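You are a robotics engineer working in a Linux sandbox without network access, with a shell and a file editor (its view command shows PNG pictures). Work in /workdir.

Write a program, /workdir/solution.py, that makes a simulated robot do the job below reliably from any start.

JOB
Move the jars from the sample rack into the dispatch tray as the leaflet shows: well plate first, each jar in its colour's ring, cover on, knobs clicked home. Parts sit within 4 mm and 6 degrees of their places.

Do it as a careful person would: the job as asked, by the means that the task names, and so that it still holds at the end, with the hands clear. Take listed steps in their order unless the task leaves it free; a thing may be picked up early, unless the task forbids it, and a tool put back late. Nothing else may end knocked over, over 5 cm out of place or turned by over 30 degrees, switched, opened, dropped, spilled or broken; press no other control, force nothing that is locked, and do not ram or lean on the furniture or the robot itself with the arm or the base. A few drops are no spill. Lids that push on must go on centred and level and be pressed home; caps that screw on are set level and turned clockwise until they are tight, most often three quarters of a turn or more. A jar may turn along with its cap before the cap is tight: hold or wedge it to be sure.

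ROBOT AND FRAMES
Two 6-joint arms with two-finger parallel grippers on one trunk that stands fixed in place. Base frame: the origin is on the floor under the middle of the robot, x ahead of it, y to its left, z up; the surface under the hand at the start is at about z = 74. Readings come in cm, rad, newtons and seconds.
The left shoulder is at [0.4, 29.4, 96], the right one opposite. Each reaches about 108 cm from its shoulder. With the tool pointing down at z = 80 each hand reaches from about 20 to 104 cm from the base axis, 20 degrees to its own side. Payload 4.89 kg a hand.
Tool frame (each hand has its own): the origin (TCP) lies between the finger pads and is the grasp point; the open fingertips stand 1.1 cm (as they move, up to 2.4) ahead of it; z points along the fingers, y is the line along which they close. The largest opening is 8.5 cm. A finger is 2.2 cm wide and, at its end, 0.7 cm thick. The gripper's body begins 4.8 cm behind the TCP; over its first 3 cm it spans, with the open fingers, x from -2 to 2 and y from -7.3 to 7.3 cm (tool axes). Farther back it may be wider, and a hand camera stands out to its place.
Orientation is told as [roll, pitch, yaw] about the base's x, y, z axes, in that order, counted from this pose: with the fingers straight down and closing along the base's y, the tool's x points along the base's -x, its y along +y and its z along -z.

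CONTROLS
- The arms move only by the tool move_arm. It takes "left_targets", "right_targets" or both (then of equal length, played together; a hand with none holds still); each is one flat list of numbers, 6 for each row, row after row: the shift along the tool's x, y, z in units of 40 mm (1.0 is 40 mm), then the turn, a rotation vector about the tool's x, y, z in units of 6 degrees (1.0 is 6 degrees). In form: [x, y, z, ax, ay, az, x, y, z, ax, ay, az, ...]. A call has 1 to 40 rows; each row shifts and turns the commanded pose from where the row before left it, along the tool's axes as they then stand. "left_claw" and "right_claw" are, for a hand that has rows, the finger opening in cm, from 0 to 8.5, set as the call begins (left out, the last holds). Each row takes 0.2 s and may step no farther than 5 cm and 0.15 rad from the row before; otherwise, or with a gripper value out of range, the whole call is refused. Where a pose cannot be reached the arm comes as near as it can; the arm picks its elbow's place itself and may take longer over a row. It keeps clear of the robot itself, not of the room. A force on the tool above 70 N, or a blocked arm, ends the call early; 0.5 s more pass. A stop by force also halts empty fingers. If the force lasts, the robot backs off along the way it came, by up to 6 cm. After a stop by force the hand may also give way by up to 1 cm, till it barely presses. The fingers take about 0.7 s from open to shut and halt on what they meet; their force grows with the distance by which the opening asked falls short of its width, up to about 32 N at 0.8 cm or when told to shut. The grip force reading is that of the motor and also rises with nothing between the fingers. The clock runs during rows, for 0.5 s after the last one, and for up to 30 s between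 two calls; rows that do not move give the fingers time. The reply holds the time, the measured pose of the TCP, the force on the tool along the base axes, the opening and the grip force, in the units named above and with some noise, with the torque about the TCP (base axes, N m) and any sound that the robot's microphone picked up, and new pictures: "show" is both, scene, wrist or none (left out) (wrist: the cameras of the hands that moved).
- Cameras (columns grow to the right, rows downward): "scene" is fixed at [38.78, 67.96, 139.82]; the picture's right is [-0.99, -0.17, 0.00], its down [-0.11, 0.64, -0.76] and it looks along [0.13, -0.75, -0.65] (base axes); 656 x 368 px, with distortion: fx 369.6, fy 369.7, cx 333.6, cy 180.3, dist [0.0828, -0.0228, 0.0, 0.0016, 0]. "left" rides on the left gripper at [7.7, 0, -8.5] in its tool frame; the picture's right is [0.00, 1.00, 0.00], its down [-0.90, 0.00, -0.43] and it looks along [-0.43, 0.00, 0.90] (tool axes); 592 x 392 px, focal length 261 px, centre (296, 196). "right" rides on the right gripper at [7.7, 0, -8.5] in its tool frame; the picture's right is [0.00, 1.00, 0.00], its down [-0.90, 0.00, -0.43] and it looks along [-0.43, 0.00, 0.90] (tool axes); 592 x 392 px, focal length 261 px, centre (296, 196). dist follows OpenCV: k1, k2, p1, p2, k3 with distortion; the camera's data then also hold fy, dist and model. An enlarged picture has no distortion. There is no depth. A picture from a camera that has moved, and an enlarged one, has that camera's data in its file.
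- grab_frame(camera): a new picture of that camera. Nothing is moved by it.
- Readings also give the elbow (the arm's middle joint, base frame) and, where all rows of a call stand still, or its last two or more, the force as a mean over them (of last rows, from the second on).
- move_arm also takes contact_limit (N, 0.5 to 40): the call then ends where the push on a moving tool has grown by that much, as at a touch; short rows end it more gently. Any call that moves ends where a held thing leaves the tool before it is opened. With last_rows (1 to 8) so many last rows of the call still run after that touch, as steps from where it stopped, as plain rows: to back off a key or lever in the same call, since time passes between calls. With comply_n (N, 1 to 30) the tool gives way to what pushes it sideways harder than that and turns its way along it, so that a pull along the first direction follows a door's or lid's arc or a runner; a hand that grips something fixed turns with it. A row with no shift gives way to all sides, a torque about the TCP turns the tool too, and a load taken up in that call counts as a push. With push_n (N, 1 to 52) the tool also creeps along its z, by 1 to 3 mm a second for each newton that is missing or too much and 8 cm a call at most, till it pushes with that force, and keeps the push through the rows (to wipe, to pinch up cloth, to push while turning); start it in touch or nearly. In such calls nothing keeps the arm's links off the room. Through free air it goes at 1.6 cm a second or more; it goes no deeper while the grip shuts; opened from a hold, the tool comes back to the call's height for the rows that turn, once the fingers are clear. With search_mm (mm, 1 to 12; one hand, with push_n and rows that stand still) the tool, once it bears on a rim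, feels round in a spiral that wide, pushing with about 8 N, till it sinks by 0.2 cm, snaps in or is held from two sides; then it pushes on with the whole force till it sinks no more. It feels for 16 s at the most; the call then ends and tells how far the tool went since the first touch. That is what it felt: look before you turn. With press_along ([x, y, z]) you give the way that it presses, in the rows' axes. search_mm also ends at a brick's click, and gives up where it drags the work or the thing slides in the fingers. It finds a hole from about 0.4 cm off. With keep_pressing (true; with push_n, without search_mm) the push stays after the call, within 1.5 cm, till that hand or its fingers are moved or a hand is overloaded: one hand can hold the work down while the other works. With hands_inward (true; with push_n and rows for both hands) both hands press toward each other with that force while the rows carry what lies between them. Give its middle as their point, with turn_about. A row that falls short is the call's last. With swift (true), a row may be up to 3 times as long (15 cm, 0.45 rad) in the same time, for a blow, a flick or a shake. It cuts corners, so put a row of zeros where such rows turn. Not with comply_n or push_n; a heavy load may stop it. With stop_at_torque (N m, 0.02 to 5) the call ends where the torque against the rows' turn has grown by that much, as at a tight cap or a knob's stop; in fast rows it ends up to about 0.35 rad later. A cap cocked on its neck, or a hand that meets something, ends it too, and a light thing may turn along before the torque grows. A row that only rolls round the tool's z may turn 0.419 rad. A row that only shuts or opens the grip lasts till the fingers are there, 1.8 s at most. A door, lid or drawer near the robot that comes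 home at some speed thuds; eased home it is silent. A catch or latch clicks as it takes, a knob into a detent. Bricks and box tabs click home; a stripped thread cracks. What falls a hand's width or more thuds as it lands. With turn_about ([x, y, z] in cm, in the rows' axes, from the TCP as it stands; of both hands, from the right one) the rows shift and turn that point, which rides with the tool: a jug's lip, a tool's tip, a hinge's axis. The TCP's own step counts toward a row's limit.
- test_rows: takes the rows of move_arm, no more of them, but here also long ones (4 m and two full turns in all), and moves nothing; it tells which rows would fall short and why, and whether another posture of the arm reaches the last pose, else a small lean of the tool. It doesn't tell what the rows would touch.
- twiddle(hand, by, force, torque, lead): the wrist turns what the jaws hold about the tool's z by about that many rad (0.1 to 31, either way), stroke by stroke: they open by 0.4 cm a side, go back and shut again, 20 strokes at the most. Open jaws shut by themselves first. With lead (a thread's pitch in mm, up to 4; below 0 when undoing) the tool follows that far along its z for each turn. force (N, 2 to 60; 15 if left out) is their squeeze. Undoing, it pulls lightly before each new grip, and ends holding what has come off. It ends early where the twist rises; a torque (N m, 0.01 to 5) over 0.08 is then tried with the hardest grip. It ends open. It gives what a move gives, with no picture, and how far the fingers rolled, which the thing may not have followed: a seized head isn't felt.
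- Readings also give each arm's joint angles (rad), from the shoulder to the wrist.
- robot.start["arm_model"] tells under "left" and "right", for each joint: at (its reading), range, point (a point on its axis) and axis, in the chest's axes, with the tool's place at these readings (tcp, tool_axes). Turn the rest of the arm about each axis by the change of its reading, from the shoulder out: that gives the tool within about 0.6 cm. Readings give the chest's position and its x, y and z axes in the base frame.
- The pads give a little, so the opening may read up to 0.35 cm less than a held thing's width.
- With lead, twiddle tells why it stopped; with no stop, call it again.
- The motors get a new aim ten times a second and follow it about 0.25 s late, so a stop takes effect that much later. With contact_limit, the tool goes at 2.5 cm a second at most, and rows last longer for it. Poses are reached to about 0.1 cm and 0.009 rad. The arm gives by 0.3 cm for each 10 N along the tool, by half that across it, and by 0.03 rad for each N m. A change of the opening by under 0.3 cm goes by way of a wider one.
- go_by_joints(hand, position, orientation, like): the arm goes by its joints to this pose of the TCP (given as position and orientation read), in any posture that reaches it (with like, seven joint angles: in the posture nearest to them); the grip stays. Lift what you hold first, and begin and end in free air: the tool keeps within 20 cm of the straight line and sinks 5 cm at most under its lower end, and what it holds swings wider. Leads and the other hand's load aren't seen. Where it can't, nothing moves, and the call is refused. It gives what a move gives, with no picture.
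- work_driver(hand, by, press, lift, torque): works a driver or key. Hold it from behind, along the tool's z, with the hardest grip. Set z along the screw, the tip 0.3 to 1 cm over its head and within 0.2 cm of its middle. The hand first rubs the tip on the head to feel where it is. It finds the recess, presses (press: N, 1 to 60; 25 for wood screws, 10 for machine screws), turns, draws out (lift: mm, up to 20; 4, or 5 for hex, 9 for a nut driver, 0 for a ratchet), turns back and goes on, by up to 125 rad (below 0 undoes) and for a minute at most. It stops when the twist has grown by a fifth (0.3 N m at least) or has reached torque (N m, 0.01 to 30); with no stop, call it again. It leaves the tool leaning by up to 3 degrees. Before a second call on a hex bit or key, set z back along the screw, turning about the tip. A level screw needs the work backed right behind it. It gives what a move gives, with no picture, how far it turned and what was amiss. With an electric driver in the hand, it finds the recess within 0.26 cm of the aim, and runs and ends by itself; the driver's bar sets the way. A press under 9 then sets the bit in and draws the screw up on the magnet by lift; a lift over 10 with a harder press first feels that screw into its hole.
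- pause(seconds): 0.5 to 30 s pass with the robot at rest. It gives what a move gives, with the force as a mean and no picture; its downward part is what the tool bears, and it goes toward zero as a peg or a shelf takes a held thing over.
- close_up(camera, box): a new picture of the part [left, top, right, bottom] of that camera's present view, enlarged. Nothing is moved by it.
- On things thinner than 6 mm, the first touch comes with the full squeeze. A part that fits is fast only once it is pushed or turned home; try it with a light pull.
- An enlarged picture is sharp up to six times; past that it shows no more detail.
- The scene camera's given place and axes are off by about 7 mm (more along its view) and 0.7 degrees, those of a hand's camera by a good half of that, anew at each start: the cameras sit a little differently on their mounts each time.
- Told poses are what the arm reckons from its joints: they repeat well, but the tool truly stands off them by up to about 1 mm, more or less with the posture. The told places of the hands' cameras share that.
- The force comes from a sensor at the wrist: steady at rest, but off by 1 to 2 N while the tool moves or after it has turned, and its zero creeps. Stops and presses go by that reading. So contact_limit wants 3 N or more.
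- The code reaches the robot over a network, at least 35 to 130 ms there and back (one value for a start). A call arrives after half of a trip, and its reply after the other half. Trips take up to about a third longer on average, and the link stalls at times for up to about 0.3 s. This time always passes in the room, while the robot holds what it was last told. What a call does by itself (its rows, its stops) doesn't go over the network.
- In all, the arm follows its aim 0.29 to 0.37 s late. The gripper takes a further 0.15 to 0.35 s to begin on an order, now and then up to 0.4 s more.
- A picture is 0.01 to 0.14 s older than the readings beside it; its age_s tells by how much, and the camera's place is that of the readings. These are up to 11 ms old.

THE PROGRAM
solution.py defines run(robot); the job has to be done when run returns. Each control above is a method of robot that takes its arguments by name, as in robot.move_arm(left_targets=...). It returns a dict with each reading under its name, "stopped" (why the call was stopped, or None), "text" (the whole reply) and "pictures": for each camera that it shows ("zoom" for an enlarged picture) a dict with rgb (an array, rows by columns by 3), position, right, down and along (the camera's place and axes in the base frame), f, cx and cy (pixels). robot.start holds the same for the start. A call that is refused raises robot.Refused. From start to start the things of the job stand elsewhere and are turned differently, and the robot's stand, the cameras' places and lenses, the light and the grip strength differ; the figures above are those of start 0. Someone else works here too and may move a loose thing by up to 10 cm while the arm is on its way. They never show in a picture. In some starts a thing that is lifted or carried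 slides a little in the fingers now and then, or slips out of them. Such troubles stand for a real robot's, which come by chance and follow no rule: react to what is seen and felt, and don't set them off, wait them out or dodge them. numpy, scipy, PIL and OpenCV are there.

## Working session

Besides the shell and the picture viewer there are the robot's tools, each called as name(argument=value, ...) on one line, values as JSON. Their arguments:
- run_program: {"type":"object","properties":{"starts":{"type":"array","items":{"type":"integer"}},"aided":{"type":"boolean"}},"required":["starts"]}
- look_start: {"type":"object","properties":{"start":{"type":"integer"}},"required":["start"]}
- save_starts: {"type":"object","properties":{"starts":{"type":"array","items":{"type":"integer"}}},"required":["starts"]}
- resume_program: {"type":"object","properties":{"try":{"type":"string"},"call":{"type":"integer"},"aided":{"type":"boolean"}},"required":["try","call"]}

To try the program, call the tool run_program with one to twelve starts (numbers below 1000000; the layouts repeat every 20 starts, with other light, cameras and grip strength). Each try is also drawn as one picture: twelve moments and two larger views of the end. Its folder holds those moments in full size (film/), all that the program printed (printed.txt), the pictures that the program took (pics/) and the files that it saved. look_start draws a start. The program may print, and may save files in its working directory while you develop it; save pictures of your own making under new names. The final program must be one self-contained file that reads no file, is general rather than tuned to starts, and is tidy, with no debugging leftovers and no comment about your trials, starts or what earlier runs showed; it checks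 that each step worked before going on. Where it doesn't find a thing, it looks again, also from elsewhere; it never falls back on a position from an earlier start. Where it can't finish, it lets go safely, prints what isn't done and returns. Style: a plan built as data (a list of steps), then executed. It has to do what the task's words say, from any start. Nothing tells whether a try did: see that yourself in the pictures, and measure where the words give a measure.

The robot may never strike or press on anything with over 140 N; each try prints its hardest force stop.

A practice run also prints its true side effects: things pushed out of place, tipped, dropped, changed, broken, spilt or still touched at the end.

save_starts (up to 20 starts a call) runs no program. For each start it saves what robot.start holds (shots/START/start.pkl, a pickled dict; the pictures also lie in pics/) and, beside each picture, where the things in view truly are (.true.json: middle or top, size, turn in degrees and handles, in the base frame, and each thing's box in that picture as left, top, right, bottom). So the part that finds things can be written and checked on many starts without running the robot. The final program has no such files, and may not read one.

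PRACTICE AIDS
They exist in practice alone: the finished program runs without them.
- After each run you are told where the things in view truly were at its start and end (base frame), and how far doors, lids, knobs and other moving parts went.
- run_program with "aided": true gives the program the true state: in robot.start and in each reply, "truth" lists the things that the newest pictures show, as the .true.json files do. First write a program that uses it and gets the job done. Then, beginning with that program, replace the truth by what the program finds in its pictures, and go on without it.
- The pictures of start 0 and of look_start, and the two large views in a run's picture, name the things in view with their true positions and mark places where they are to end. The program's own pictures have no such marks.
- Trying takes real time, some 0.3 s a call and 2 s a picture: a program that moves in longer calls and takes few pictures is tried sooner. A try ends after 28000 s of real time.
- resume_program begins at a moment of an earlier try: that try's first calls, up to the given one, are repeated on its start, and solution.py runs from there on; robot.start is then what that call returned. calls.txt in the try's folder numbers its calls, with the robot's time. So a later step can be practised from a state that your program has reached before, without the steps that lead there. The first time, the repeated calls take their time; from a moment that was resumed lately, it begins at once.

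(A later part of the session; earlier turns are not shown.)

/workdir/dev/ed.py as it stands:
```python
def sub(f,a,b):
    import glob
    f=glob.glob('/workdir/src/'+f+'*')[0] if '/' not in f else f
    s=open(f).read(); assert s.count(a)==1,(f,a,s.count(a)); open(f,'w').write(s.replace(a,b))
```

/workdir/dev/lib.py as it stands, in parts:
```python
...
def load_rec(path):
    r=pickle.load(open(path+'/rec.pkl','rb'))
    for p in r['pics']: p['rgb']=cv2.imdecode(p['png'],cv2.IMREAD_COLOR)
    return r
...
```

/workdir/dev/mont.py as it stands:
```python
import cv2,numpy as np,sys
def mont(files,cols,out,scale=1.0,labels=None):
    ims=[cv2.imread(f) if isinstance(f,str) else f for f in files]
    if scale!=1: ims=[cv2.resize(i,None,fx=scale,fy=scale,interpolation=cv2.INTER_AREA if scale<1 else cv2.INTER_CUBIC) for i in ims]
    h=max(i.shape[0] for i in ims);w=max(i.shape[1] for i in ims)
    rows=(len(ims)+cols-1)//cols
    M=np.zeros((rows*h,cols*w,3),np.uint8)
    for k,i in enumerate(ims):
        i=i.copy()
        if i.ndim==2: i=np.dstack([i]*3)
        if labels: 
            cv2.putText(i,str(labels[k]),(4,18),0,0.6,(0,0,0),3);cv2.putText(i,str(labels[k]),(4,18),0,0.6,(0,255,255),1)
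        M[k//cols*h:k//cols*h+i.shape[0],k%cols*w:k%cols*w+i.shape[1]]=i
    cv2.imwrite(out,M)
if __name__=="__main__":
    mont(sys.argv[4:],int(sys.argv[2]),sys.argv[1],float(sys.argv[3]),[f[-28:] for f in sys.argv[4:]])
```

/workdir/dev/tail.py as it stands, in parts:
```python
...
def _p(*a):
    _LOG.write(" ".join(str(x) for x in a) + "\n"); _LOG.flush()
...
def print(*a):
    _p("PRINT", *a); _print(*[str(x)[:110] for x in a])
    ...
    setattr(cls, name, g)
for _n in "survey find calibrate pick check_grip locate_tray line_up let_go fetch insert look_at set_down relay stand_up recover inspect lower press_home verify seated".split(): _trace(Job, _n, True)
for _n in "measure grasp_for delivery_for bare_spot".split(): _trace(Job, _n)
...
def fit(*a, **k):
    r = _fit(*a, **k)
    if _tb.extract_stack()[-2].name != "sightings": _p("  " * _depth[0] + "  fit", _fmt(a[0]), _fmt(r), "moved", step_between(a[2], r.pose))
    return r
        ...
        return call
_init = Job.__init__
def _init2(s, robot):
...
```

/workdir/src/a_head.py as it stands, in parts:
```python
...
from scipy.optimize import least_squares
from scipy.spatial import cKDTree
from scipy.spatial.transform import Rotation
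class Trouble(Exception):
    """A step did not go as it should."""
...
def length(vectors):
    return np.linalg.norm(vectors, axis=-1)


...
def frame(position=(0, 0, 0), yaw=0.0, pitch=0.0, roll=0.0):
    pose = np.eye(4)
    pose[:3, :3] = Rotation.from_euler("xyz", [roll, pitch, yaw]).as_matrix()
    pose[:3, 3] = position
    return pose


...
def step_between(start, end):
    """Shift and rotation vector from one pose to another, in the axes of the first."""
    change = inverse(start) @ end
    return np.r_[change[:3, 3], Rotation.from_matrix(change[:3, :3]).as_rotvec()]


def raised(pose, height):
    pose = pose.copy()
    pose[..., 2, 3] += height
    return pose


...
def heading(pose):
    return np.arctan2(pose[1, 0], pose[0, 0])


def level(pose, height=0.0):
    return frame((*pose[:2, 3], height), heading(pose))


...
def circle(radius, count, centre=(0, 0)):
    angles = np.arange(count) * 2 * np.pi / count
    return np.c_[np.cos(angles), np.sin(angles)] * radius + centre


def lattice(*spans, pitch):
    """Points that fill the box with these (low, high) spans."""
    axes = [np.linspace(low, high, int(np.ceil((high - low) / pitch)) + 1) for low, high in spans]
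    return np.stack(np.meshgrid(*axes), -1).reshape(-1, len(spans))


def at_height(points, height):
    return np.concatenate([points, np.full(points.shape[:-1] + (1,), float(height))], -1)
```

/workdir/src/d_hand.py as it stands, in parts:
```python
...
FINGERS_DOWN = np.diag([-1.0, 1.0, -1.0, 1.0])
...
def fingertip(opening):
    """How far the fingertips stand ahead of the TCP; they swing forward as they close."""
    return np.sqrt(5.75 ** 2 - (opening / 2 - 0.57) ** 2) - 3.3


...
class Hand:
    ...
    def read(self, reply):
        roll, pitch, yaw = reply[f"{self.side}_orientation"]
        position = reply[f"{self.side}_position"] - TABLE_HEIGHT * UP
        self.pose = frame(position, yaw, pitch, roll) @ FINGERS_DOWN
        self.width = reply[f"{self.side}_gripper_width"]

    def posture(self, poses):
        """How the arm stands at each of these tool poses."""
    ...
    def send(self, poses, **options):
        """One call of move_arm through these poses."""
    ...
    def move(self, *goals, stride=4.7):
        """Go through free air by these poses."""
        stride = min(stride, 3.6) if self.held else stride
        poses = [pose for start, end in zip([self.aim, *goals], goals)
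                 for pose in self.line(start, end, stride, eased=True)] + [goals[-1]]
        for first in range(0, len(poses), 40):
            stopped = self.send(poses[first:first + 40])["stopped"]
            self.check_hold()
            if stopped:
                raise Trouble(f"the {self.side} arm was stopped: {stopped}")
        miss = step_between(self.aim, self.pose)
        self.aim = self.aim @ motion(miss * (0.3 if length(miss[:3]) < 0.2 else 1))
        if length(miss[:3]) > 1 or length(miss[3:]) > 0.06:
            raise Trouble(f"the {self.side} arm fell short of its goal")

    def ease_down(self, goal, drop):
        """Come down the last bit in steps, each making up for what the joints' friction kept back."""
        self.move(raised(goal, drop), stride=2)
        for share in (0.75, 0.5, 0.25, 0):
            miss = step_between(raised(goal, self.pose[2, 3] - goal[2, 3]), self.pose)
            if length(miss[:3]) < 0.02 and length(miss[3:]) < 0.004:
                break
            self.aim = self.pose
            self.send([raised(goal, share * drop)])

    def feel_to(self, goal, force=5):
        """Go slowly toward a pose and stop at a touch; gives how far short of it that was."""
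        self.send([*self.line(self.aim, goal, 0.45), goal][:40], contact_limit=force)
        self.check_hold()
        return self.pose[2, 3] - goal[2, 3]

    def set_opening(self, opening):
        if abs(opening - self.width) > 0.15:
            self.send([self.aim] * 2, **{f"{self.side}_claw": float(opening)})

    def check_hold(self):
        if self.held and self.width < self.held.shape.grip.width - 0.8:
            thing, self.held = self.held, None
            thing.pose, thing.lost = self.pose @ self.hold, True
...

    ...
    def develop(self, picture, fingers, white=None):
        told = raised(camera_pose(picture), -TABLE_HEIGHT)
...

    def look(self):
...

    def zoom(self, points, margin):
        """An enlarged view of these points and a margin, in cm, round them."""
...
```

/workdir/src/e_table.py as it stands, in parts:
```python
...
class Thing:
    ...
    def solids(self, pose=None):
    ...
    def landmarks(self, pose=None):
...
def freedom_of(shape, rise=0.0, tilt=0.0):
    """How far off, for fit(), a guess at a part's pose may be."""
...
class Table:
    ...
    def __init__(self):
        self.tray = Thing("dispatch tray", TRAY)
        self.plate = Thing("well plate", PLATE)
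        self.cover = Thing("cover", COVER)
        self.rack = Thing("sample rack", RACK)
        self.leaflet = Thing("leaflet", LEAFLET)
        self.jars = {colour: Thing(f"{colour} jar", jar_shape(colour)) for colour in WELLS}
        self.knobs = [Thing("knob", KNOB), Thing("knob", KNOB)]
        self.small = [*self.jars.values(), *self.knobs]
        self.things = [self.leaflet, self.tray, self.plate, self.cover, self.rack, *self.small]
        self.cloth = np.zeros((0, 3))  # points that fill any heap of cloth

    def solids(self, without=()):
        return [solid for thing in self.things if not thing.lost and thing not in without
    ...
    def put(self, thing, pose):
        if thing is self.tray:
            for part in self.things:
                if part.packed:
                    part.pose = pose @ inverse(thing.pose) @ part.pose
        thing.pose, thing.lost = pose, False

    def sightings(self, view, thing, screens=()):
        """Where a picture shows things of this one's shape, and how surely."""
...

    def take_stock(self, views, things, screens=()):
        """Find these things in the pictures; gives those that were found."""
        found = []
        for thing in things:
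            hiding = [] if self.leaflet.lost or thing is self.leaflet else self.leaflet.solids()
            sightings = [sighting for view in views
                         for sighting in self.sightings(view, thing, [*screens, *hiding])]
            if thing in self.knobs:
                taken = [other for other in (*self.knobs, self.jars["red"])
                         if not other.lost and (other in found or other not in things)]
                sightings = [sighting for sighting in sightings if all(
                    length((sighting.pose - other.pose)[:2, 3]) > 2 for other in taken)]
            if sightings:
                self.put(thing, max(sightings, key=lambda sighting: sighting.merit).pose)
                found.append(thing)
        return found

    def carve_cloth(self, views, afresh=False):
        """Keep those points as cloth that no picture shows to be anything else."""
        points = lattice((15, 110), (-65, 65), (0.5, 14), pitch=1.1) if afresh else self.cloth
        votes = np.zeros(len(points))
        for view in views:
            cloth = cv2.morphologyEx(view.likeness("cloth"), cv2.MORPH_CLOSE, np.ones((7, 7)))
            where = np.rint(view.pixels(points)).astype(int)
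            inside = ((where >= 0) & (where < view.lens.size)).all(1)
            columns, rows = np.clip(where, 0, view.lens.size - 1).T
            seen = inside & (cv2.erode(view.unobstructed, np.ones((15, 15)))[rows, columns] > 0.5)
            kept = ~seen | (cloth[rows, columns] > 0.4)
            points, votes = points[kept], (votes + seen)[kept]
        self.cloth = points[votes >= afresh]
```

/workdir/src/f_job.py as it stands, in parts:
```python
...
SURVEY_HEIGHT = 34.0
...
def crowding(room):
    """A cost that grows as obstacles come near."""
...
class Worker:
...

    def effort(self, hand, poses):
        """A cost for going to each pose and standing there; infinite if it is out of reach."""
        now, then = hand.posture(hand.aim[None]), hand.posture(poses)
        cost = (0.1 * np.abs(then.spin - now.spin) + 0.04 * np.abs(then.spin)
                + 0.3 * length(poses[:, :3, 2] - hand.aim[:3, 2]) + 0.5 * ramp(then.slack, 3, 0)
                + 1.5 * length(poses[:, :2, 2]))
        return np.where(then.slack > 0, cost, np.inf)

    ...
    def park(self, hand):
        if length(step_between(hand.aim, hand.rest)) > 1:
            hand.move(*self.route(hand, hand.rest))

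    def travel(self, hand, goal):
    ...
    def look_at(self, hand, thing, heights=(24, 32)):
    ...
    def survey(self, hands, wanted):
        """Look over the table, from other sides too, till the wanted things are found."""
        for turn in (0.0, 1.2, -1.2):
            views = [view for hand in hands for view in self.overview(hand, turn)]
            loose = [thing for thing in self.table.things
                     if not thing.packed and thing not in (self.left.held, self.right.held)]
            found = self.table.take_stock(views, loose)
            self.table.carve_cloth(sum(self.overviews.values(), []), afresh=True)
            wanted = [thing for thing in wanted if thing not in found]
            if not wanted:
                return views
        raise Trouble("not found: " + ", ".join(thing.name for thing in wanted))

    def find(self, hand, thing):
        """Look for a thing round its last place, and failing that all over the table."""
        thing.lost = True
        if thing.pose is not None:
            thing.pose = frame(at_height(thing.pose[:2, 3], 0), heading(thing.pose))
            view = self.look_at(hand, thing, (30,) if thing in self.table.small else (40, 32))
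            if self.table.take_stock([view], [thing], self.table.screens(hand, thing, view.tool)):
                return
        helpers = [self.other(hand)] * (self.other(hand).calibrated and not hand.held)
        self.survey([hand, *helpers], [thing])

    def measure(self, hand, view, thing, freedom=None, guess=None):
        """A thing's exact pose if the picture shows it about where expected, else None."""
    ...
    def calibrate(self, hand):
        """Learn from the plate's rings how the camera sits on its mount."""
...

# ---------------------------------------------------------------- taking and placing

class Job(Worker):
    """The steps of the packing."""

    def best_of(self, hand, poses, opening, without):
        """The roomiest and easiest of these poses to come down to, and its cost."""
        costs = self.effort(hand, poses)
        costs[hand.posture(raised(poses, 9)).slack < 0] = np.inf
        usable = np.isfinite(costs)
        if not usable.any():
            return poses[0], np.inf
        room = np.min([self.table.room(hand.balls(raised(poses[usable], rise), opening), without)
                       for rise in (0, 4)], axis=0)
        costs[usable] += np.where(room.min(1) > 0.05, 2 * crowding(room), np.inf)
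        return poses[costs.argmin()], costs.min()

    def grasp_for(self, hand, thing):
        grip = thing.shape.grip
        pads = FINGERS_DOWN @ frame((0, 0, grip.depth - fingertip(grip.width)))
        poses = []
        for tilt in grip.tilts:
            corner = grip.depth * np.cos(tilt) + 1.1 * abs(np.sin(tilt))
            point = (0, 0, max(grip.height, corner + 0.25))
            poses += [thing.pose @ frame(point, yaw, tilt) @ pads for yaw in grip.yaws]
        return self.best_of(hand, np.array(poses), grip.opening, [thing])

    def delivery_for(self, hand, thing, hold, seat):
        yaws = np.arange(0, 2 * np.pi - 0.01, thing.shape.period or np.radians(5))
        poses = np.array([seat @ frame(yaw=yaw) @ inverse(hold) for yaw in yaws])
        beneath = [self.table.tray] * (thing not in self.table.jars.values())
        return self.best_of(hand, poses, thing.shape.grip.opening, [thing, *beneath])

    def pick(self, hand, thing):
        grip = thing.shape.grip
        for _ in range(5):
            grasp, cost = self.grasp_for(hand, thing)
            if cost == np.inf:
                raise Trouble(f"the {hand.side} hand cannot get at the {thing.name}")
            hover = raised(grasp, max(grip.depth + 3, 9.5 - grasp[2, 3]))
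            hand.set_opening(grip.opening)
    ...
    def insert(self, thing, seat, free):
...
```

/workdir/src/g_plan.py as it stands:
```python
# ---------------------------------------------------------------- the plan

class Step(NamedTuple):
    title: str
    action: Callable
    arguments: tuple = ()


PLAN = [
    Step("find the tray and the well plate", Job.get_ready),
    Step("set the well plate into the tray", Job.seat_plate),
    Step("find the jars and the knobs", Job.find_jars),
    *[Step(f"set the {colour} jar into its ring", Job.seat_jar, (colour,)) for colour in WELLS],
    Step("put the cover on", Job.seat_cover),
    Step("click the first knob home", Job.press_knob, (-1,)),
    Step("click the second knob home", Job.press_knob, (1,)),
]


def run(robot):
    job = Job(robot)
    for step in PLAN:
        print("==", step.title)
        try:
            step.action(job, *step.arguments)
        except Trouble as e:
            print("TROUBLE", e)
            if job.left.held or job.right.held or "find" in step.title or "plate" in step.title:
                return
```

run_program(starts=[4], aided=true)

```text
start 4: the program ran to its end; ended at 71 s after 60 calls; force stops 0; side effects: none; picture: runs/010_start4/film.png
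truly, at the start (base frame, cm): dispatch tray middle [52.2, 24.4, 77.6], turned -87.0 degrees; well plate middle [56.2, 46.5, 74.7], turned 0.0 degrees; red powder jar middle [29.3, 8.5, 76.6], turned -84.0 degrees; orange powder jar middle [79.4, -0.7, 76.6], turned 83.0 degrees; yellow powder jar middle [69.8, 2.8, 77.0], turned 1.0 degrees; green powder jar middle [39.3, 0.0, 76.6], turned 171.0 degrees; blue powder jar middle [62.9, -10.9, 76.6], turned -91.0 degrees; purple powder jar middle [64.3, 2.8, 77.0], turned -22.0 degrees; pink powder jar middle [71.9, -10.0, 76.6], turned -171.0 degrees; black powder jar middle [41.1, 6.8, 76.6], turned -151.0 degrees; jar cover middle [68.6, 21.5, 75.3], turned -82.0 degrees; press knob middle [39.5, 22.4, 74.9], turned -49.0 degrees; press knob middle [38.7, 15.8, 74.9], turned -108.0 degrees; teal t-shirt middle [56.9, -23.6, 78.6], its own corners (two of the hem, then the upper outer ends) [[66.7, -27.9, 74.2], [63.5, -26.0, 74.1], [66.5, -19.6, 77.1], [66.5, -21.1, 74.4]], the middle of its top edge [51.0, -21.5, 81.9], 12% lying open; sample rack middle [61.5, 0.0, 74.8], turned 0.0 degrees; leaflet middle [86.3, 29.0, 87.3], turned -90.0 degrees
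truly, at the end (base frame, cm): dispatch tray middle [52.2, 24.4, 77.6], turned -87.0 degrees; well plate middle [56.2, 46.5, 74.7], turned 0.0 degrees; red powder jar middle [29.3, 8.5, 76.6], turned -84.0 degrees; orange powder jar middle [79.4, -0.7, 76.6], turned 83.0 degrees; yellow powder jar middle [69.8, 2.8, 77.0], turned 1.0 degrees; green powder jar middle [39.3, 0.0, 76.6], turned 171.0 degrees; blue powder jar middle [62.9, -10.9, 76.6], turned -91.0 degrees; purple powder jar middle [64.3, 2.8, 77.0], turned -22.0 degrees; pink powder jar middle [71.9, -10.0, 76.6], turned -171.0 degrees; black powder jar middle [41.1, 6.8, 76.6], turned -151.0 degrees; jar cover middle [68.6, 21.5, 75.3], turned -82.0 degrees; press knob middle [39.5, 22.4, 74.9], turned -49.0 degrees; press knob middle [38.7, 15.8, 74.9], turned -108.0 degrees; teal t-shirt middle [56.9, -23.6, 78.6], its own corners (two of the hem, then the upper outer ends) [[66.7, -27.9, 74.2], [63.5, -26.0, 74.1], [66.5, -19.6, 77.1], [66.5, -21.1, 74.4]], the middle of its top edge [51.0, -21.5, 81.9], 12% lying open; sample rack middle [61.5, 0.0, 74.8], turned 0.0 degrees; leaflet middle [86.3, 29.0, 87.3], turned -90.0 degrees
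0.025 0.05 0.075 0.1 0.125 0.15 0.175 0.2 0.225 0.25 0.275 0.3 0.325 0.35 0.325 0.3 0.275 0.25 0.225 0.2 0.175 0.15 0.125 0.1 0.075 0.05 0.025 0.0
-0.01 -0.01 -0.01 0.09 0.08 0.08 0.08 0.08 0.18 0.17 0.17 0.17 0.17 0.28 0.28 0.28 0.28 0.28 0.19 0.19 0.19 0.19 0.19 0.09 0.09 0.09 0.09 0.09
0.0015 0.003 0.0045 0.006 0.0075 0.009 0.0105 0.012 0.0135 0.015 0.0165 0.018 0.0195 0.021 0.0195 0.018 0.0165 0.015 0.0135 0.012 0.0105 0.009 0.0075 0.006 0.0045 0.003 0.0015 0.0
-0.0 -0.0 -0.0 0.009 0.009 0.009 0.009 0.009 0.009 0.017 0.017 0.017 0.017 0.017 0.017 0.017 0.017 0.017 0.017 0.017 0.009 0.009 0.009 0.009 0.009 -0.0 -0.0 -0.0
one [[-0.03, -0.05, -0.0, 0.0, 0.0, 0.0], [-0.01, 0.01, 0.04, 0.0, 0.002, 0.0], [0.01, 0.03, 0.01, 0.0, 0.0, 0.0], [-0.0, -0.03, 0.02, 0.0, 0.002, 0.0]]
lin [[-0.0, 0.0, -0.06, 0.0, 0.0, 0.0], [-0.04, 0.01, -0.01, 0.0, 0.0, 0.0], [-0.01, -0.01, -0.04, 0.0, 0.0, 0.0], [-0.06, -0.01, -0.02, 0.0, 0.0, 0.0]]
eased [[-0.06, -0.05, 0.01, 0.0, 0.0, 0.0], [-0.02, 0.03, -0.03, 0.0, 0.0, 0.0], [-0.04, -0.01, -0.01, 0.0, 0.0, 0.0], [-0.04, 0.02, 0.02, 0.0, 0.0, 0.0]]
dither [[-0.04, -0.0, 0.05, 0.0, 0.0, 0.0], [-0.07, -0.03, -0.02, 0.0, 0.0, 0.0], [-0.05, -0.0, -0.02, 0.0, 0.0, 0.0], [-0.06, -0.02, -0.0, 0.0, 0.0, 0.0]]
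```

View /workdir/view/a.png

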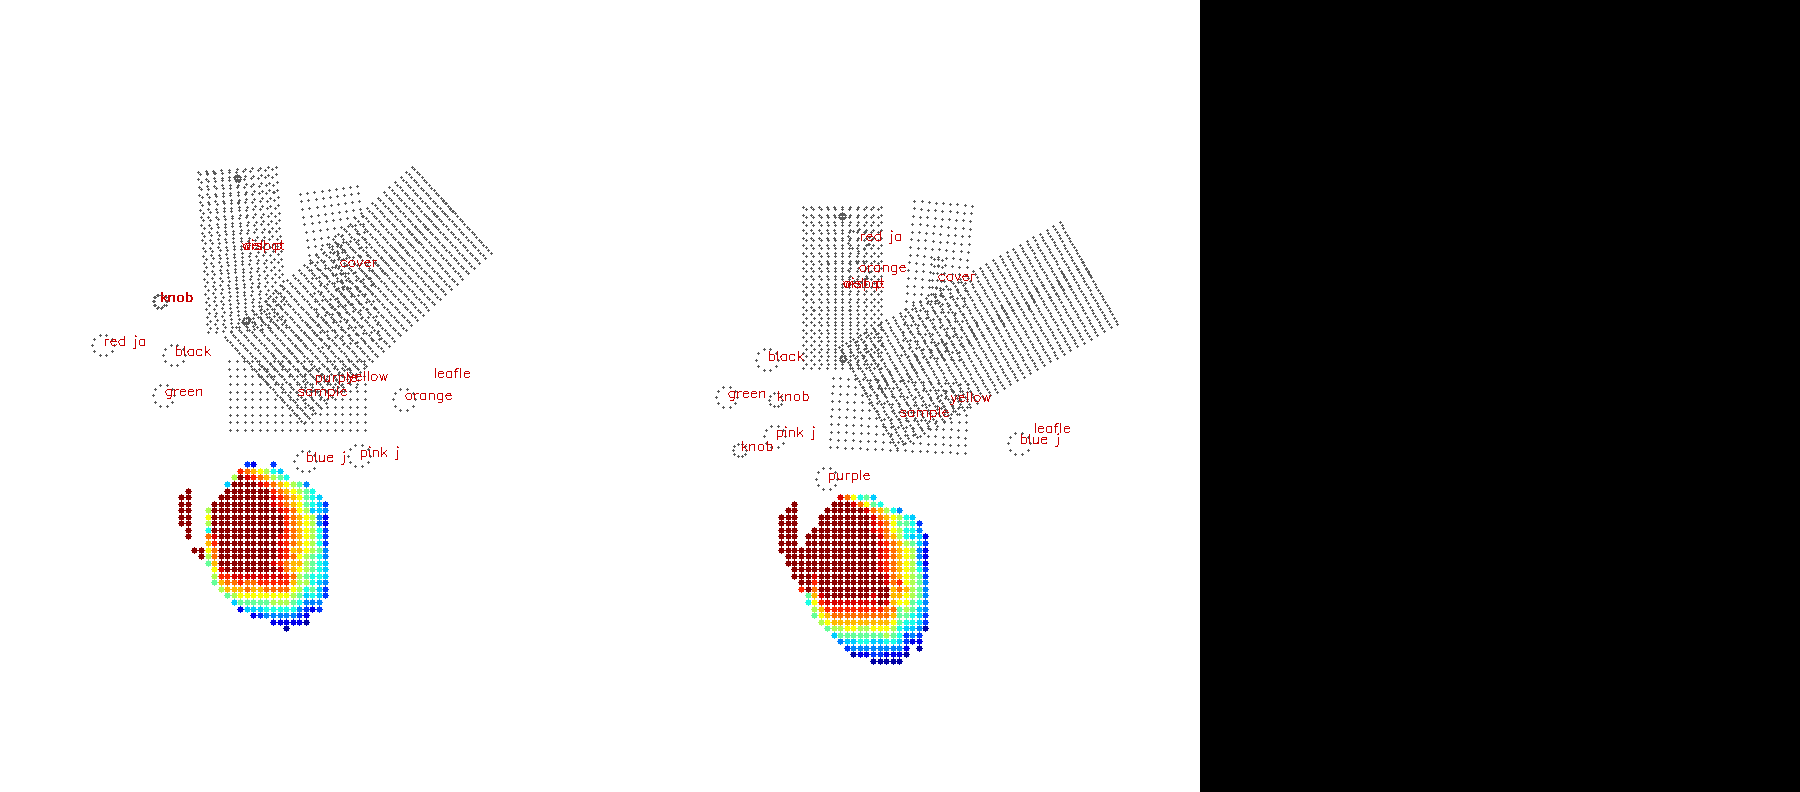

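```bash
cd /workdir && grep -vE "truth-est" runs/009_start3/log.txt | grep -A48 "view#68" | cut -c1-200; python3 - <<'EOF'
import sys; sys.path.insert(0,'dev')
from lib import *
r=load_rec('runs/009_start3')
ps=[p for p in r['pics'] if 66<p['n']<112][:12]
mont([p['rgb'][...,::-1].copy() for p in ps],4,'view/a.png',0.8,[str(p['n']) for p in ps])
EOF
```

```text
        fit view#68 Fit([38.57 16.67 -0.10 | r0.0 p0.0 y0.0] sup 1.00 shown 1.00 doubt 0.043) moved [ 0.031 -0.047 -0.099  0.     0.    -0.   ]
      < grasp_for (left,red jar) -> ([38.57 16.67 5.02 | r0.0 p0.0 y-65.0],0.04)
        #69 t185.3 left 4  [38.56, 16.61, 81.9] [-0.001, 0.002, -1.133] F [3.9, -1.4, 8.5] w 5.04 0.0  
        #70 t187.6 left 8 {'contact_limit': 5} [38.58, 16.62, 79.08] [-0.001, 0.002, -1.133] F [0.2, 0.3, 0.1] w 5.04 0.0  
        #71 t189.4 left 2 {'left_claw': 2.4000000000000004} [38.58, 16.63, 79.1] [-0.001, 0.002, -1.133] F [0.3, 0.3, 0.5] w 3.56 37.4  
            TRUE red powder jar [38.6, 16.6, 76.6] yaw -108.0 tilt 0 in tool [-0.04  0.01  2.5 ]
        #72 t191.2 left 5  [38.59, 16.69, 81.59] [-0.001, 0.002, -1.133] F [0.4, 0.2, -0.6] w 3.56 37.0  
            TRUE red powder jar [38.6, 16.6, 79.1] yaw -108.0 tilt 0 in tool [-0.09 -0.03  2.49]
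      > check_grip (left)
          fit view#73 Fit([38.52 16.70 2.42 | r0.1 p-0.1 y-0.0] sup 1.00 shown 1.00 doubt 0.190) moved [-0.052 -0.029  0.025  0.001 -0.002  0.   ]
      < check_grip  -> 0.10
   hold [-0.05   0.004  5.136] [ 0.001 -0.004 -1.   ] width 3.56
  < fetch  -> left
  > line_up (left)
    < delivery_for (left,red jar,[-0.05 0.00 5.14 | r-0.1 p-0.2 y-64.9],[55.16 25.93 0.70 | r0.0 p0.0 y0.0]) -> ([55.14 25.97 5.84 | r-0.2 p0.0 y-49.9],0.50)
      #74 t194.8 left 12  [55.17, 25.93, 88.39] [0.002, -0.002, -0.875] F [-0.8, 0.3, -1.8] w 3.56 37.2  
          TRUE red powder jar [55.2, 25.9, 85.9] yaw -93.0 tilt 0 in tool [-0.04 -0.    2.49]
          TRUE leaflet [86.4, 19.9, 87.3] yaw -88.0 tilt 0 in tool [-24.64  20.1    1.18]
    > locate_tray (left,True)
          fit view#75 Fit([52.38 18.09 -0.00 | r0.0 p0.0 y-90.1] sup 1.00 shown 0.62 doubt 0.021) moved [ 0.015  0.017 -0.     0.     0.     0.   ]
      < measure (left,view#75,dispatch tray) -> [52.38 18.09 -0.00 | r0.0 p0.0 y-90.1]
          fit view#75 Fit([52.37 18.22 0.73 | r-0.1 p0.1 y-90.0] sup 1.00 shown 0.71 doubt 0.015) moved [-0.112 -0.124 -0.     0.     0.    -0.002]
      < measure (left,view#75,well plate,(0.10,0.10,0,0,0,0.01)) -> [52.37 18.22 0.73 | r-0.1 p0.1 y-90.0]
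    < locate_tray  -> view#75
    > check_grip (left)
        fit view#76 Fit([55.16 25.93 9.21 | r-0.1 p-0.3 y14.8] sup 1.00 shown 1.00 doubt 0.190) moved [-0.051  0.053 -0.045 -0.002  0.001  0.   ]
    < check_grip  -> 0.01
   hold [-0.062  0.002  5.142] [ 0.002 -0.003 -1.   ] width 3.56
    < delivery_for (left,red jar,[-0.06 0.00 5.14 | r0.0 p-0.2 y-64.9],[55.07 26.02 0.70 | r0.0 p0.0 y0.0]) -> ([55.05 26.06 5.84 | r-0.2 p0.1 y-49.9],0.49)
  < line_up  -> [55.05 26.06 5.84 | r-0.2 p0.1 y-49.9]
    #77 t197.0 left 5  [55.05, 26.05, 83.07] [0.002, -0.002, -0.875] F [-0.6, 0.4, -1.1] w 3.56 37.3  
        TRUE red powder jar [55.1, 26.0, 80.6] yaw -93.0 tilt 0 in tool [-0.07  0.    2.47]
    #78 t198.0 left 1  [55.07, 26.06, 82.77] [-0.007, 0.002, -0.866] F [-0.2, 0.3, -1.4] w 3.56 37.6  
        TRUE red powder jar [55.1, 26.0, 80.3] yaw -92.0 tilt 0 in tool [-0.07  0.    2.47]
    #79 t198.9 left 1  [55.05, 26.06, 82.43] [-0.007, 0.002, -0.866] F [-0.1, 0.2, -1.4] w 3.56 37.5  
        TRUE red powder jar [55.1, 26.0, 79.9] yaw -92.0 tilt 0 in tool [-0.08  0.02  2.53]
    #80 t199.9 left 1  [55.04, 26.04, 82.13] [-0.005, 0.01, -0.874] F [-0.1, 0.4, -1.4] w 3.56 37.8  
        TRUE red powder jar [55.1, 26.1, 79.6] yaw -93.0 tilt 1 in tool [-0.02  0.1   2.53]
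    #81 t200.9 left 1  [55.03, 26.04, 81.87] [0.002, -0.002, -0.874] F [-0.3, 0.4, -1.3] w 3.56 37.3  
        TRUE red powder jar [55.1, 26.0, 79.4] yaw -93.0 tilt 0 in tool [-0.07  0.02  2.47]
    #82 t203.0 left 7 {'contact_limit': 6} [55.06, 26.04, 79.78] [0.0, -0.002, -0.874] F [0.2, 0.3, 0.4] w 3.56 37.5 STOP stopped in row 7 (left hand): the force on the tool changed by as much as was 
        TRUE red powder jar [55.1, 26.0, 77.3] yaw -93.0 tilt 0 in tool [-0.05  0.01  2.48]
PRINT short red jar -0.06250621553200164
  > check_grip (left)
      fit view#83 Fit([55.02 26.07 0.61 | r-0.0 p-0.3 y14.8] sup 1.00 shown 1.00 doubt 0.190) moved [-0.067  0.1   -0.028  0.002  0.     0.   ]
  < check_grip  -> 0.01
   hold [-0.055  0.002  5.141] [ 0.001 -0.003 -1.   ] width 3.56
PRINT seated [ 0.036 -0.026 -0.061 -0.001 -0.004  0.258]
  > let_go (left)
```

View /workdir/view/a.png

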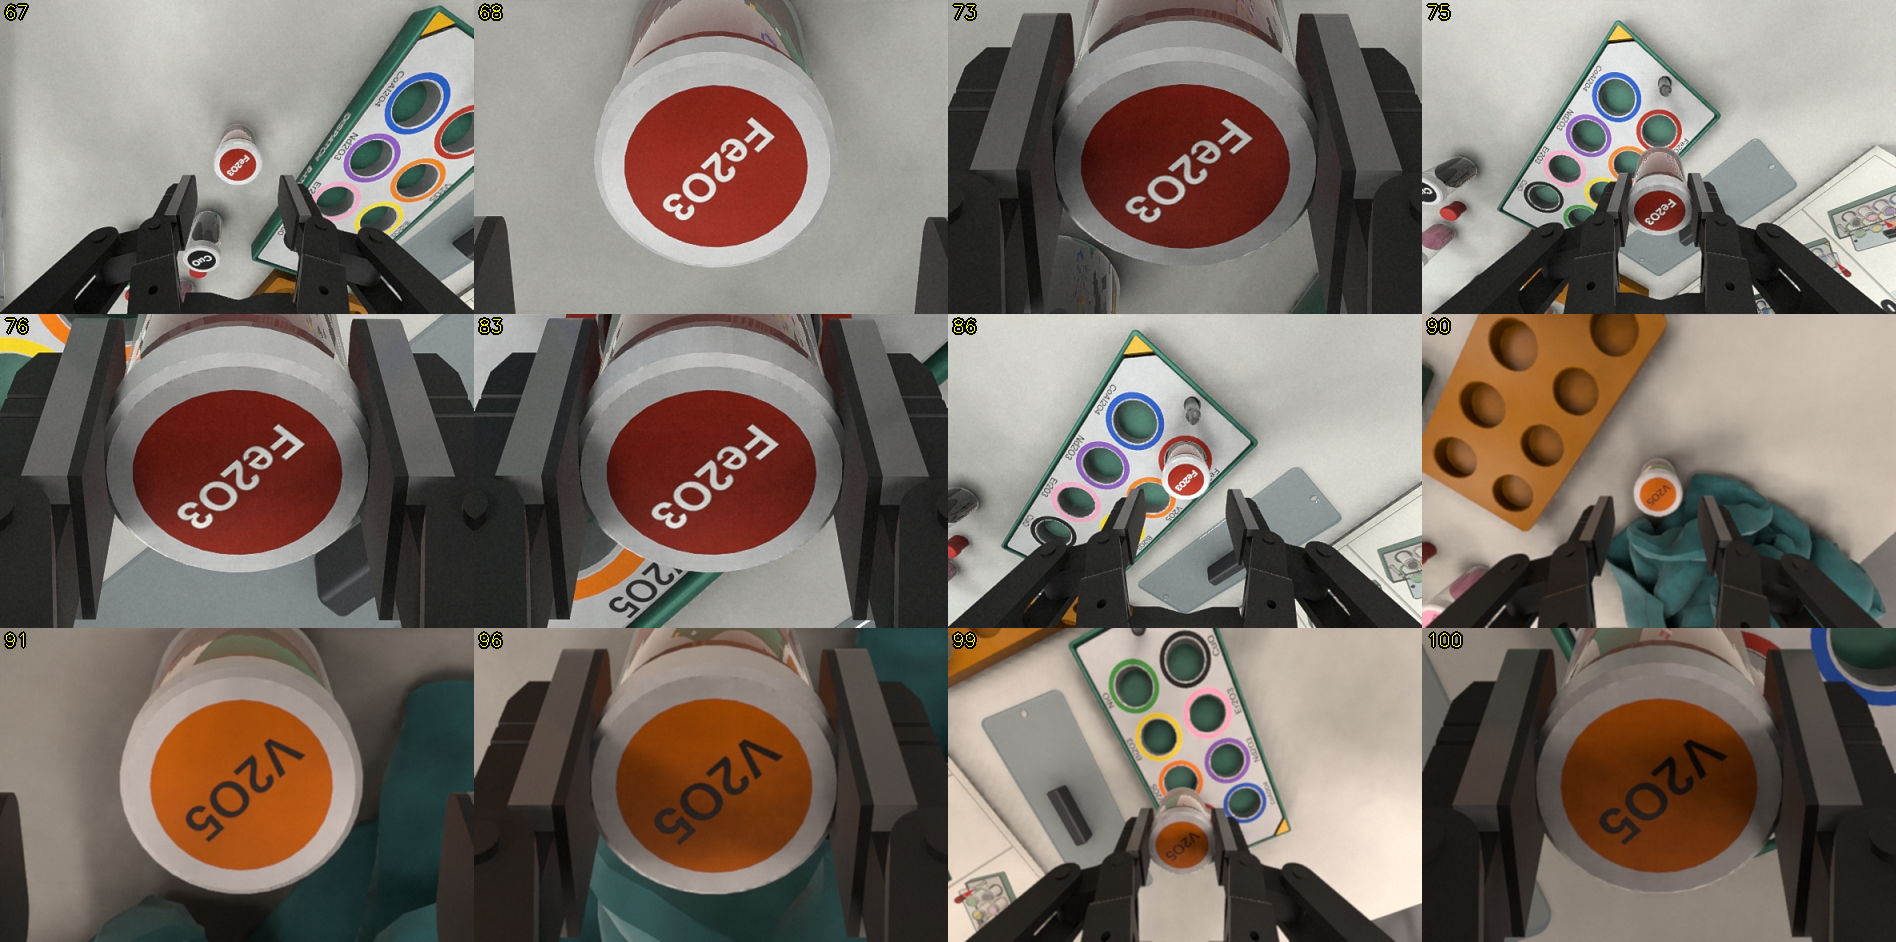

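```bash
cd /workdir && python3 - <<'EOF'
import sys; sys.path.insert(0,'dev')
from ed import sub
s=open('src/d_hand.py').read()
a=s.index('    def ease_down'); b=s.index('    def feel_to')
s=s[:a]+s[b:]
open('src/d_hand.py','w').write(s)
sub('d_','(0.3 if length(miss[:3]) < 0.2 else 1)','(0.2 if length(miss[:3]) < 0.2 else 1)')
sub('d_','''    def set_opening(''','''    def press(self, force, search=None):
        """Push straight down; with search, in mm, feel round for a hole while doing so."""
        options = {"search_mm": search} if search else {}
        reply = self.send([self.aim] * 3, push_n=force, press_along=(-self.aim[2, :3]).tolist(), **options)
        self.check_hold()
        return reply

    def set_opening(''')
s=open('src/e_table.py').read()
a=s.index('    def take_stock'); b=s.index('    def carve_cloth')
s=s[:a]+'''    def take_stock(self, views, things, screens=()):
        """Find these things where most of the pictures agree on; gives those that were found."""
        found = []
        for thing in things:
            hiding = [solid for other in self.things if other is not thing and not other.lost
                      and (other is self.leaflet or other.packed and thing in self.knobs)
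                      for solid in other.solids()]
            sightings = [sighting for view in views
                         for sighting in self.sightings(view, thing, [*screens, *hiding])]
            for other in (*self.knobs, self.jars["red"]) if thing in self.knobs else ():
                if other is not thing and not other.lost:
                    sightings = [one for one in sightings if apart(one.pose, other.pose) > 2]
            if sightings:
                self.put(thing, max(sightings, key=lambda one: one.merit + sum(
                    0.2 for other in sightings if apart(one.pose, other.pose) < 2)).pose)
                found.append(thing)
        return found

    def bare_spots(self, thing, near):
        """Places between the things where one could be set down, roomiest and nearest first."""
        spots = lattice((28, 72), (-30, 45), pitch=2)
        spots = spots[Delaunay(self.footing).find_simplex(spots) >= 0]
        balls = np.stack([at_height(at_height(spots, height), 0) for height in (1, 5, 10)], 1)
        room = self.room(balls, [thing]).min(1)
        order = np.argsort(0.05 * length(spots - near[:2, 3]) - np.minimum(room, 8))
        return [frame((*spots[index], 0)) for index in order if room[index] > 3]

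'''+s[b:]
open('src/e_table.py','w').write(s)
sub('e_','''heap of cloth
''','''heap of cloth
        self.footing = []  # places at which the table is known to bear things
''')
sub('e_','''        thing.pose, thing.lost = pose, False
''','''        thing.pose, thing.lost = pose, False
        self.footing.extend(circle(3, 4, pose[:2, 3]))
''')
sub('a_','import cKDTree','import Delaunay, cKDTree')
sub('a_','''def level(pose''','''def apart(pose, other):
    return length(pose[:2, 3] - other[:2, 3])


def level(pose''')
sub('f_','''                     if not thing.packed and thing not in (self.left.held, self.right.held)]''',
'''                     if thing in wanted or not thing.packed
                     and thing not in (self.table.leaflet, self.left.held, self.right.held)]''')
sub('f_','''            thing.pose = frame(at_height(thing.pose[:2, 3], 0), heading(thing.pose))
''','''            thing.pose = level(thing.pose)
''')
s=open('src/f_job.py').read()
a=s.index('# ---------------------------------------------------------------- taking and placing')
open('src/f_job.py','w').write(s[:a])
open('src/g_job.py','w').write('''# ---------------------------------------------------------------- taking and placing

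DETOUR = 6.0  # the cost of setting a thing down and taking it anew


class Handler(Worker):
    """Taking things up and putting them in their places."""

    def best_of(self, hand, poses, opening, without):
        """The roomiest and easiest of these poses to come down to, and its cost."""
        costs = self.effort(hand, poses)
        costs[hand.posture(raised(poses, 9)).slack < 0] = np.inf
        usable = np.isfinite(costs)
        if not usable.any():
            return poses[0], np.inf
        room = np.min([self.table.room(hand.balls(raised(poses[usable], rise), opening), without)
                       for rise in (0, 4)], axis=0)
        costs[usable] += np.where(room.min(1) > 0.05, 2 * crowding(room), np.inf)
        return poses[costs.argmin()], costs.min()

    def grasp_for(self, hand, thing):
        grip = thing.shape.grip
        pads = FINGERS_DOWN @ frame((0, 0, grip.depth - fingertip(grip.width)))
        poses = []
        for tilt in grip.tilts:
            corner = grip.depth * np.cos(tilt) + 1.1 * abs(np.sin(tilt))
            point = (0, 0, max(grip.height, corner + 0.25))
            poses += [thing.pose @ frame(point, yaw, tilt) @ pads for yaw in grip.yaws]
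        return self.best_of(hand, np.array(poses), grip.opening, [thing])

    def delivery_for(self, hand, thing, hold, seat):
        yaws = np.arange(0, 2 * np.pi - 0.01, thing.shape.period or np.radians(5))
        poses = np.array([seat @ frame(yaw=yaw) @ inverse(hold) for yaw in yaws])
        beneath = [self.table.tray] * (thing not in self.table.jars.values())
        return self.best_of(hand, poses, thing.shape.grip.opening, [thing, *beneath])

    def approach(self, hand, thing):
        """Go over a thing and see exactly where it is; gives the pose in which to grasp it."""
        table, grip = self.table, thing.shape.grip
        for _ in range(5):
            if thing.lost:
                self.find(hand, thing)
            planned, cost = self.grasp_for(hand, thing)
            if cost == np.inf:
                raise Trouble(f"the {hand.side} hand cannot get at the {thing.name}")
            rise = max(grip.depth + 3, 9.5 - planned[2, 3])
            self.travel(hand, raised(planned, rise))
            view = hand.look()
            if thing in table.small:
                thing.lost = True
                nearby = [other for other in table.small if other.pose is not None
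                          and not other.packed and apart(other.pose, thing.pose) < 18]
                table.take_stock([view], sorted(nearby, key=lambda other: other is not thing))
                pose = None if thing.lost else self.measure(
                    hand, hand.zoom(thing.landmarks(), 1.0), thing, freedom_of(thing.shape, 0.5))
            else:
                pose = self.measure(hand, view, thing)
            if pose is None:
                thing.lost = True
                continue
            table.put(thing, pose)
            table.carve_cloth([view])
            grasp, cost = self.grasp_for(hand, thing)
            if cost < np.inf and close(planned, grasp, 2, 0.3):
                hand.move(raised(grasp, rise), raised(grasp, grip.depth + 1), stride=2)
                return grasp
        raise Trouble(f"the {thing.name} could not be approached")

    def pick(self, hand, thing):
        grip = thing.shape.grip
        hand.set_opening(grip.opening)
        if hand.feel_to(self.approach(hand, thing)) > 0.4:
            raise Trouble(f"the fingers met something above the {thing.name}")
        hand.set_opening(grip.width - 1.2)
        if not -0.6 < hand.width - grip.width < 0.3:
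            raise Trouble(f"the fingers did not close on the {thing.name}")
        hand.held, hand.hold, thing.packed = thing, inverse(hand.pose) @ thing.pose, False
        hand.hold[1, 3] = 0
        hand.move(raised(hand.aim, 2.5), stride=1)
        self.check_grip(hand)

    def check_grip(self, hand):
        """See how the held thing sits in the fingers now."""
        thing, guess = hand.held, hand.pose @ hand.hold
        view = hand.zoom(thing.landmarks(guess), 1.0) if thing in self.table.small else hand.look()
        tilt = 0.02 if thing in self.table.knobs else 0.1
        result = fit(view, thing.shape, guess, freedom_of(thing.shape, 1, tilt), 0.6)
        if result.support < 0.6:
            raise Trouble(f"the {thing.name} is not seen in the fingers")
        hand.hold = inverse(view.tool) @ result.pose

    def let_go(self, hand):
        thing = hand.held
        pose = hand.pose @ hand.hold
        self.table.put(thing, level(pose, pose[2, 3]))
        hand.held = None
        hand.set_opening(thing.shape.grip.opening)
        hand.move(raised(hand.aim, 5), stride=1.5)

    def set_down(self, hand):
        """Put the held thing on the table: a small one on a bare spot, a large one where it was."""
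        thing = hand.held
        spots = self.table.bare_spots(thing, hand.pose) if thing in self.table.small else [thing.pose]
        for spot in spots:
            goal, cost = self.delivery_for(hand, thing, hand.hold, spot)
            if cost < np.inf:
                self.travel(hand, raised(goal, 3))
                hand.feel_to(raised(goal, -0.3), 4)
                return self.let_go(hand)
        raise Trouble(f"there is no room to set the {thing.name} down")

    def fetch(self, thing, seat):
        """Take a thing in a hand that can bring it to its seat, by way of the table if need be."""
        def cost(hand):
            grasp, taking = self.grasp_for(hand, thing)
            placing = self.delivery_for(hand, thing, inverse(grasp) @ thing.pose, seat())[1]
            return taking + min(placing, DETOUR) + 0.4 * close(hand.aim, hand.rest, 1, 0.1)

        hands = [hand for hand in self.hands if hand.calibrated]
        for _ in range(3):
            if thing.lost:
                self.find(self.nearest(thing), thing)
            hand = min(hands, key=cost)
            self.pick(hand, thing)
            if self.delivery_for(hand, thing, hand.hold, seat())[1] < DETOUR:
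                return hand
            self.set_down(hand)
        raise Trouble(f"neither hand can bring the {thing.name} to its place")

    def locate_tray(self, hand, view):
        """Measure the tray's pose anew; tells whether this picture was enough for that."""
        tray, plate = self.table.tray, self.table.plate
        pose = self.measure(hand, view, tray)
        if pose is None:
            self.find(hand, tray)
            return False
        self.table.put(tray, pose)
        if plate.packed and not self.table.cover.packed:
            pose = self.measure(hand, view, plate, [0.1, 0.1, 0, 0, 0, 0.005])
            plate.pose = plate.pose if pose is None else pose
        return True

    def line_up(self, hand, seat):
        """Bring the held thing over its seat; gives the tool's pose with it seated."""
        def goal():
            pose, cost = self.delivery_for(hand, thing, hand.hold, seat())
            if cost == np.inf:
                raise Trouble(f"the {hand.side} hand cannot bring the {thing.name} to its place")
            return pose

        thing, rise = hand.held, POST_TOP + 2 - seat()[2, 3]
        for _ in range(5):
            if thing is self.table.plate:  # from over the seat it would hide the tray
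                located = self.locate_tray(hand, self.look_at(hand, self.table.tray))
                self.travel(hand, raised(goal(), rise))
            else:
                self.travel(hand, raised(goal(), rise))
                located = self.locate_tray(hand, hand.look())
            if located:
                self.check_grip(hand)
                if close(hand.pose, raised(goal(), rise), 1, 0.2):
                    return goal()
        raise Trouble(f"the {thing.name} could not be lined up")

    def shortfall(self, hand, seat):
        """How far the held thing is seen to be above its seat."""
        self.check_grip(hand)
        return (hand.pose @ hand.hold)[2, 3] - seat[2, 3]

    def insert(self, thing, seat, entry):
        """Let a thing down into its seat, which it begins to meet at entry above it."""
        hand = self.fetch(thing, seat)
        goal = self.line_up(hand, seat)
        hand.move(raised(goal, hand.pose[2, 3] - goal[2, 3]), raised(goal, entry + 0.6), stride=2)
        if hand.feel_to(raised(goal, -0.3), 6) > 0.45 or self.shortfall(hand, seat()) > 0.15:
            hand.press(8, search=4)
            if self.shortfall(hand, seat()) > 0.2:
                raise Trouble(f"the {thing.name} did not go home")
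        self.let_go(hand)
        view = hand.look() if thing in self.table.small else self.look_at(hand, thing)
        self.confirm(hand, view, thing, seat)

    def confirm(self, hand, view, thing, seat):
        """Make sure that a thing has stayed in its seat."""
        pose = self.measure(hand, view, thing, guess=level(thing.pose, seat()[2, 3]))
        self.locate_tray(hand, view)
        if pose is None or apart(pose, seat()) > 0.35:
            raise Trouble(f"the {thing.name} is not seen in its place")
        thing.pose, thing.packed = pose, True


# ---------------------------------------------------------------- the steps

class Job(Handler):
    """The steps of the packing; each raises Trouble unless it sees that it has worked."""

    def get_ready(self):
        table, hand = self.table, self.left
        for each in self.hands:
            each.move(raised(each.aim, max(SURVEY_HEIGHT - each.aim[2, 3], 0)))
        self.survey([hand], [table.leaflet, table.tray, table.plate])
        self.calibrate(hand)
        self.overviews[hand] = [hand.develop(view.picture, view.fingers) for view in self.overviews[hand]]
        table.take_stock(self.overviews[hand], [thing for thing in table.things if thing is not table.plate])

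    def seat_plate(self):
        self.insert(self.table.plate, lambda: raised(self.table.tray.pose, TRAY_FLOOR), POST_TOP - TRAY_FLOOR)

    def find_the_rest(self):
        if not self.right.calibrated:
            self.calibrate(self.right)
        self.survey([self.right], [thing for thing in self.table.small if thing.lost])

    def seat_jar(self, colour):
        def well():
            return level(self.table.plate.pose @ frame((*WELLS[colour], 0)), TRAY_FLOOR)

        self.insert(self.table.jars[colour], well, PLATE_TOP)

    def seat_cover(self):
        self.insert(self.table.cover, lambda: raised(self.table.tray.pose, POST_SHOULDER), POST_TOP - POST_SHOULDER)

    def press_knob(self, end):
        def pin():
            return self.table.tray.pose @ frame((end * POST_X, 0, POST_SHOULDER + COVER_SHEET))

        knob = next(knob for knob in self.table.knobs if not knob.packed)
        hand = self.fetch(knob, pin)
        goal = self.line_up(hand, pin)
        hand.move(raised(goal, 1.6), stride=2)
        print("short", hand.feel_to(goal, 4), self.shortfall(hand, pin()))
        hand.press(25, search=3)
        print("short", self.shortfall(hand, pin()))
        self.let_go(hand)
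        self.confirm(hand, hand.look(), knob, pin)

    def free_hands(self):
        for hand in self.hands:
            if hand.held:
                self.set_down(hand)

    def stand_clear(self):
        for hand in self.hands:
            self.park(hand)


''')
import os; os.remove('src/g_plan.py')
open('src/h_plan.py','w').write('''# ---------------------------------------------------------------- the plan

class Step(NamedTuple):
    title: str
    action: Callable
    arguments: tuple = ()


PLAN = [
    Step("find the tray and the well plate", Job.get_ready),
    Step("set the well plate into the tray", Job.seat_plate),
    Step("find the jars and the knobs", Job.find_the_rest),
    *[Step(f"set the {colour} jar into its ring", Job.seat_jar, (colour,)) for colour in WELLS],
    Step("put the cover on", Job.seat_cover),
    Step("click the first knob home", Job.press_knob, (-1,)),
    Step("click the second knob home", Job.press_knob, (1,)),
    Step("take the hands away", Job.stand_clear),
]
ATTEMPTS = 2


def carry_out(step, job, robot):
    """Try a step, with empty hands each time, till it works; tells whether it did."""
    for _ in range(ATTEMPTS):
        try:
            job.free_hands()
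            step.action(job, *step.arguments)
            return True
        except (Trouble, robot.Refused) as trouble:
            print(f"While trying to {step.title}: {trouble}.")
    return False


def run(robot):
    job = Job(robot)
    for index, step in enumerate(PLAN):
        if not carry_out(step, job, robot):
            carry_out(PLAN[-1], job, robot)
            print("Not done: " + "; ".join(step.title for step in PLAN[index:-1]) + ".")
            return
    print("The tray is packed.")
''')
sub('f_','''    def effort(self''','''    def nearest(self, thing):
        """The hand that is best placed to look for a thing."""
        return min((hand for hand in self.hands if hand.calibrated), key=lambda hand: (
            length(hand.shoulder[:2] - thing.pose[:2, 3]) > 80, close(hand.aim, hand.rest, 1, 0.1)))

    def effort(self''')
sub('f_','if length(step_between(hand.aim, hand.rest)) > 1:','if not close(hand.aim, hand.rest, 1, 0.1):')
sub('a_','''def raised(''','''def close(pose, other, distance, angle):
    step = step_between(pose, other)
    return length(step[:3]) < distance and length(step[3:]) < angle


def raised(''')
sub('/workdir/dev/tail.py','verify seated"','verify seated approach confirm shortfall"')
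sub('/workdir/dev/tail.py','_init = Job.__init__','''_carry = carry_out
def carry_out(step, job, robot):
    _p("==", step.title); return _carry(step, job, robot)
_init = Job.__init__''')
EOF
bash dev/build.sh
```

```text
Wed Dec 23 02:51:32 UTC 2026
```

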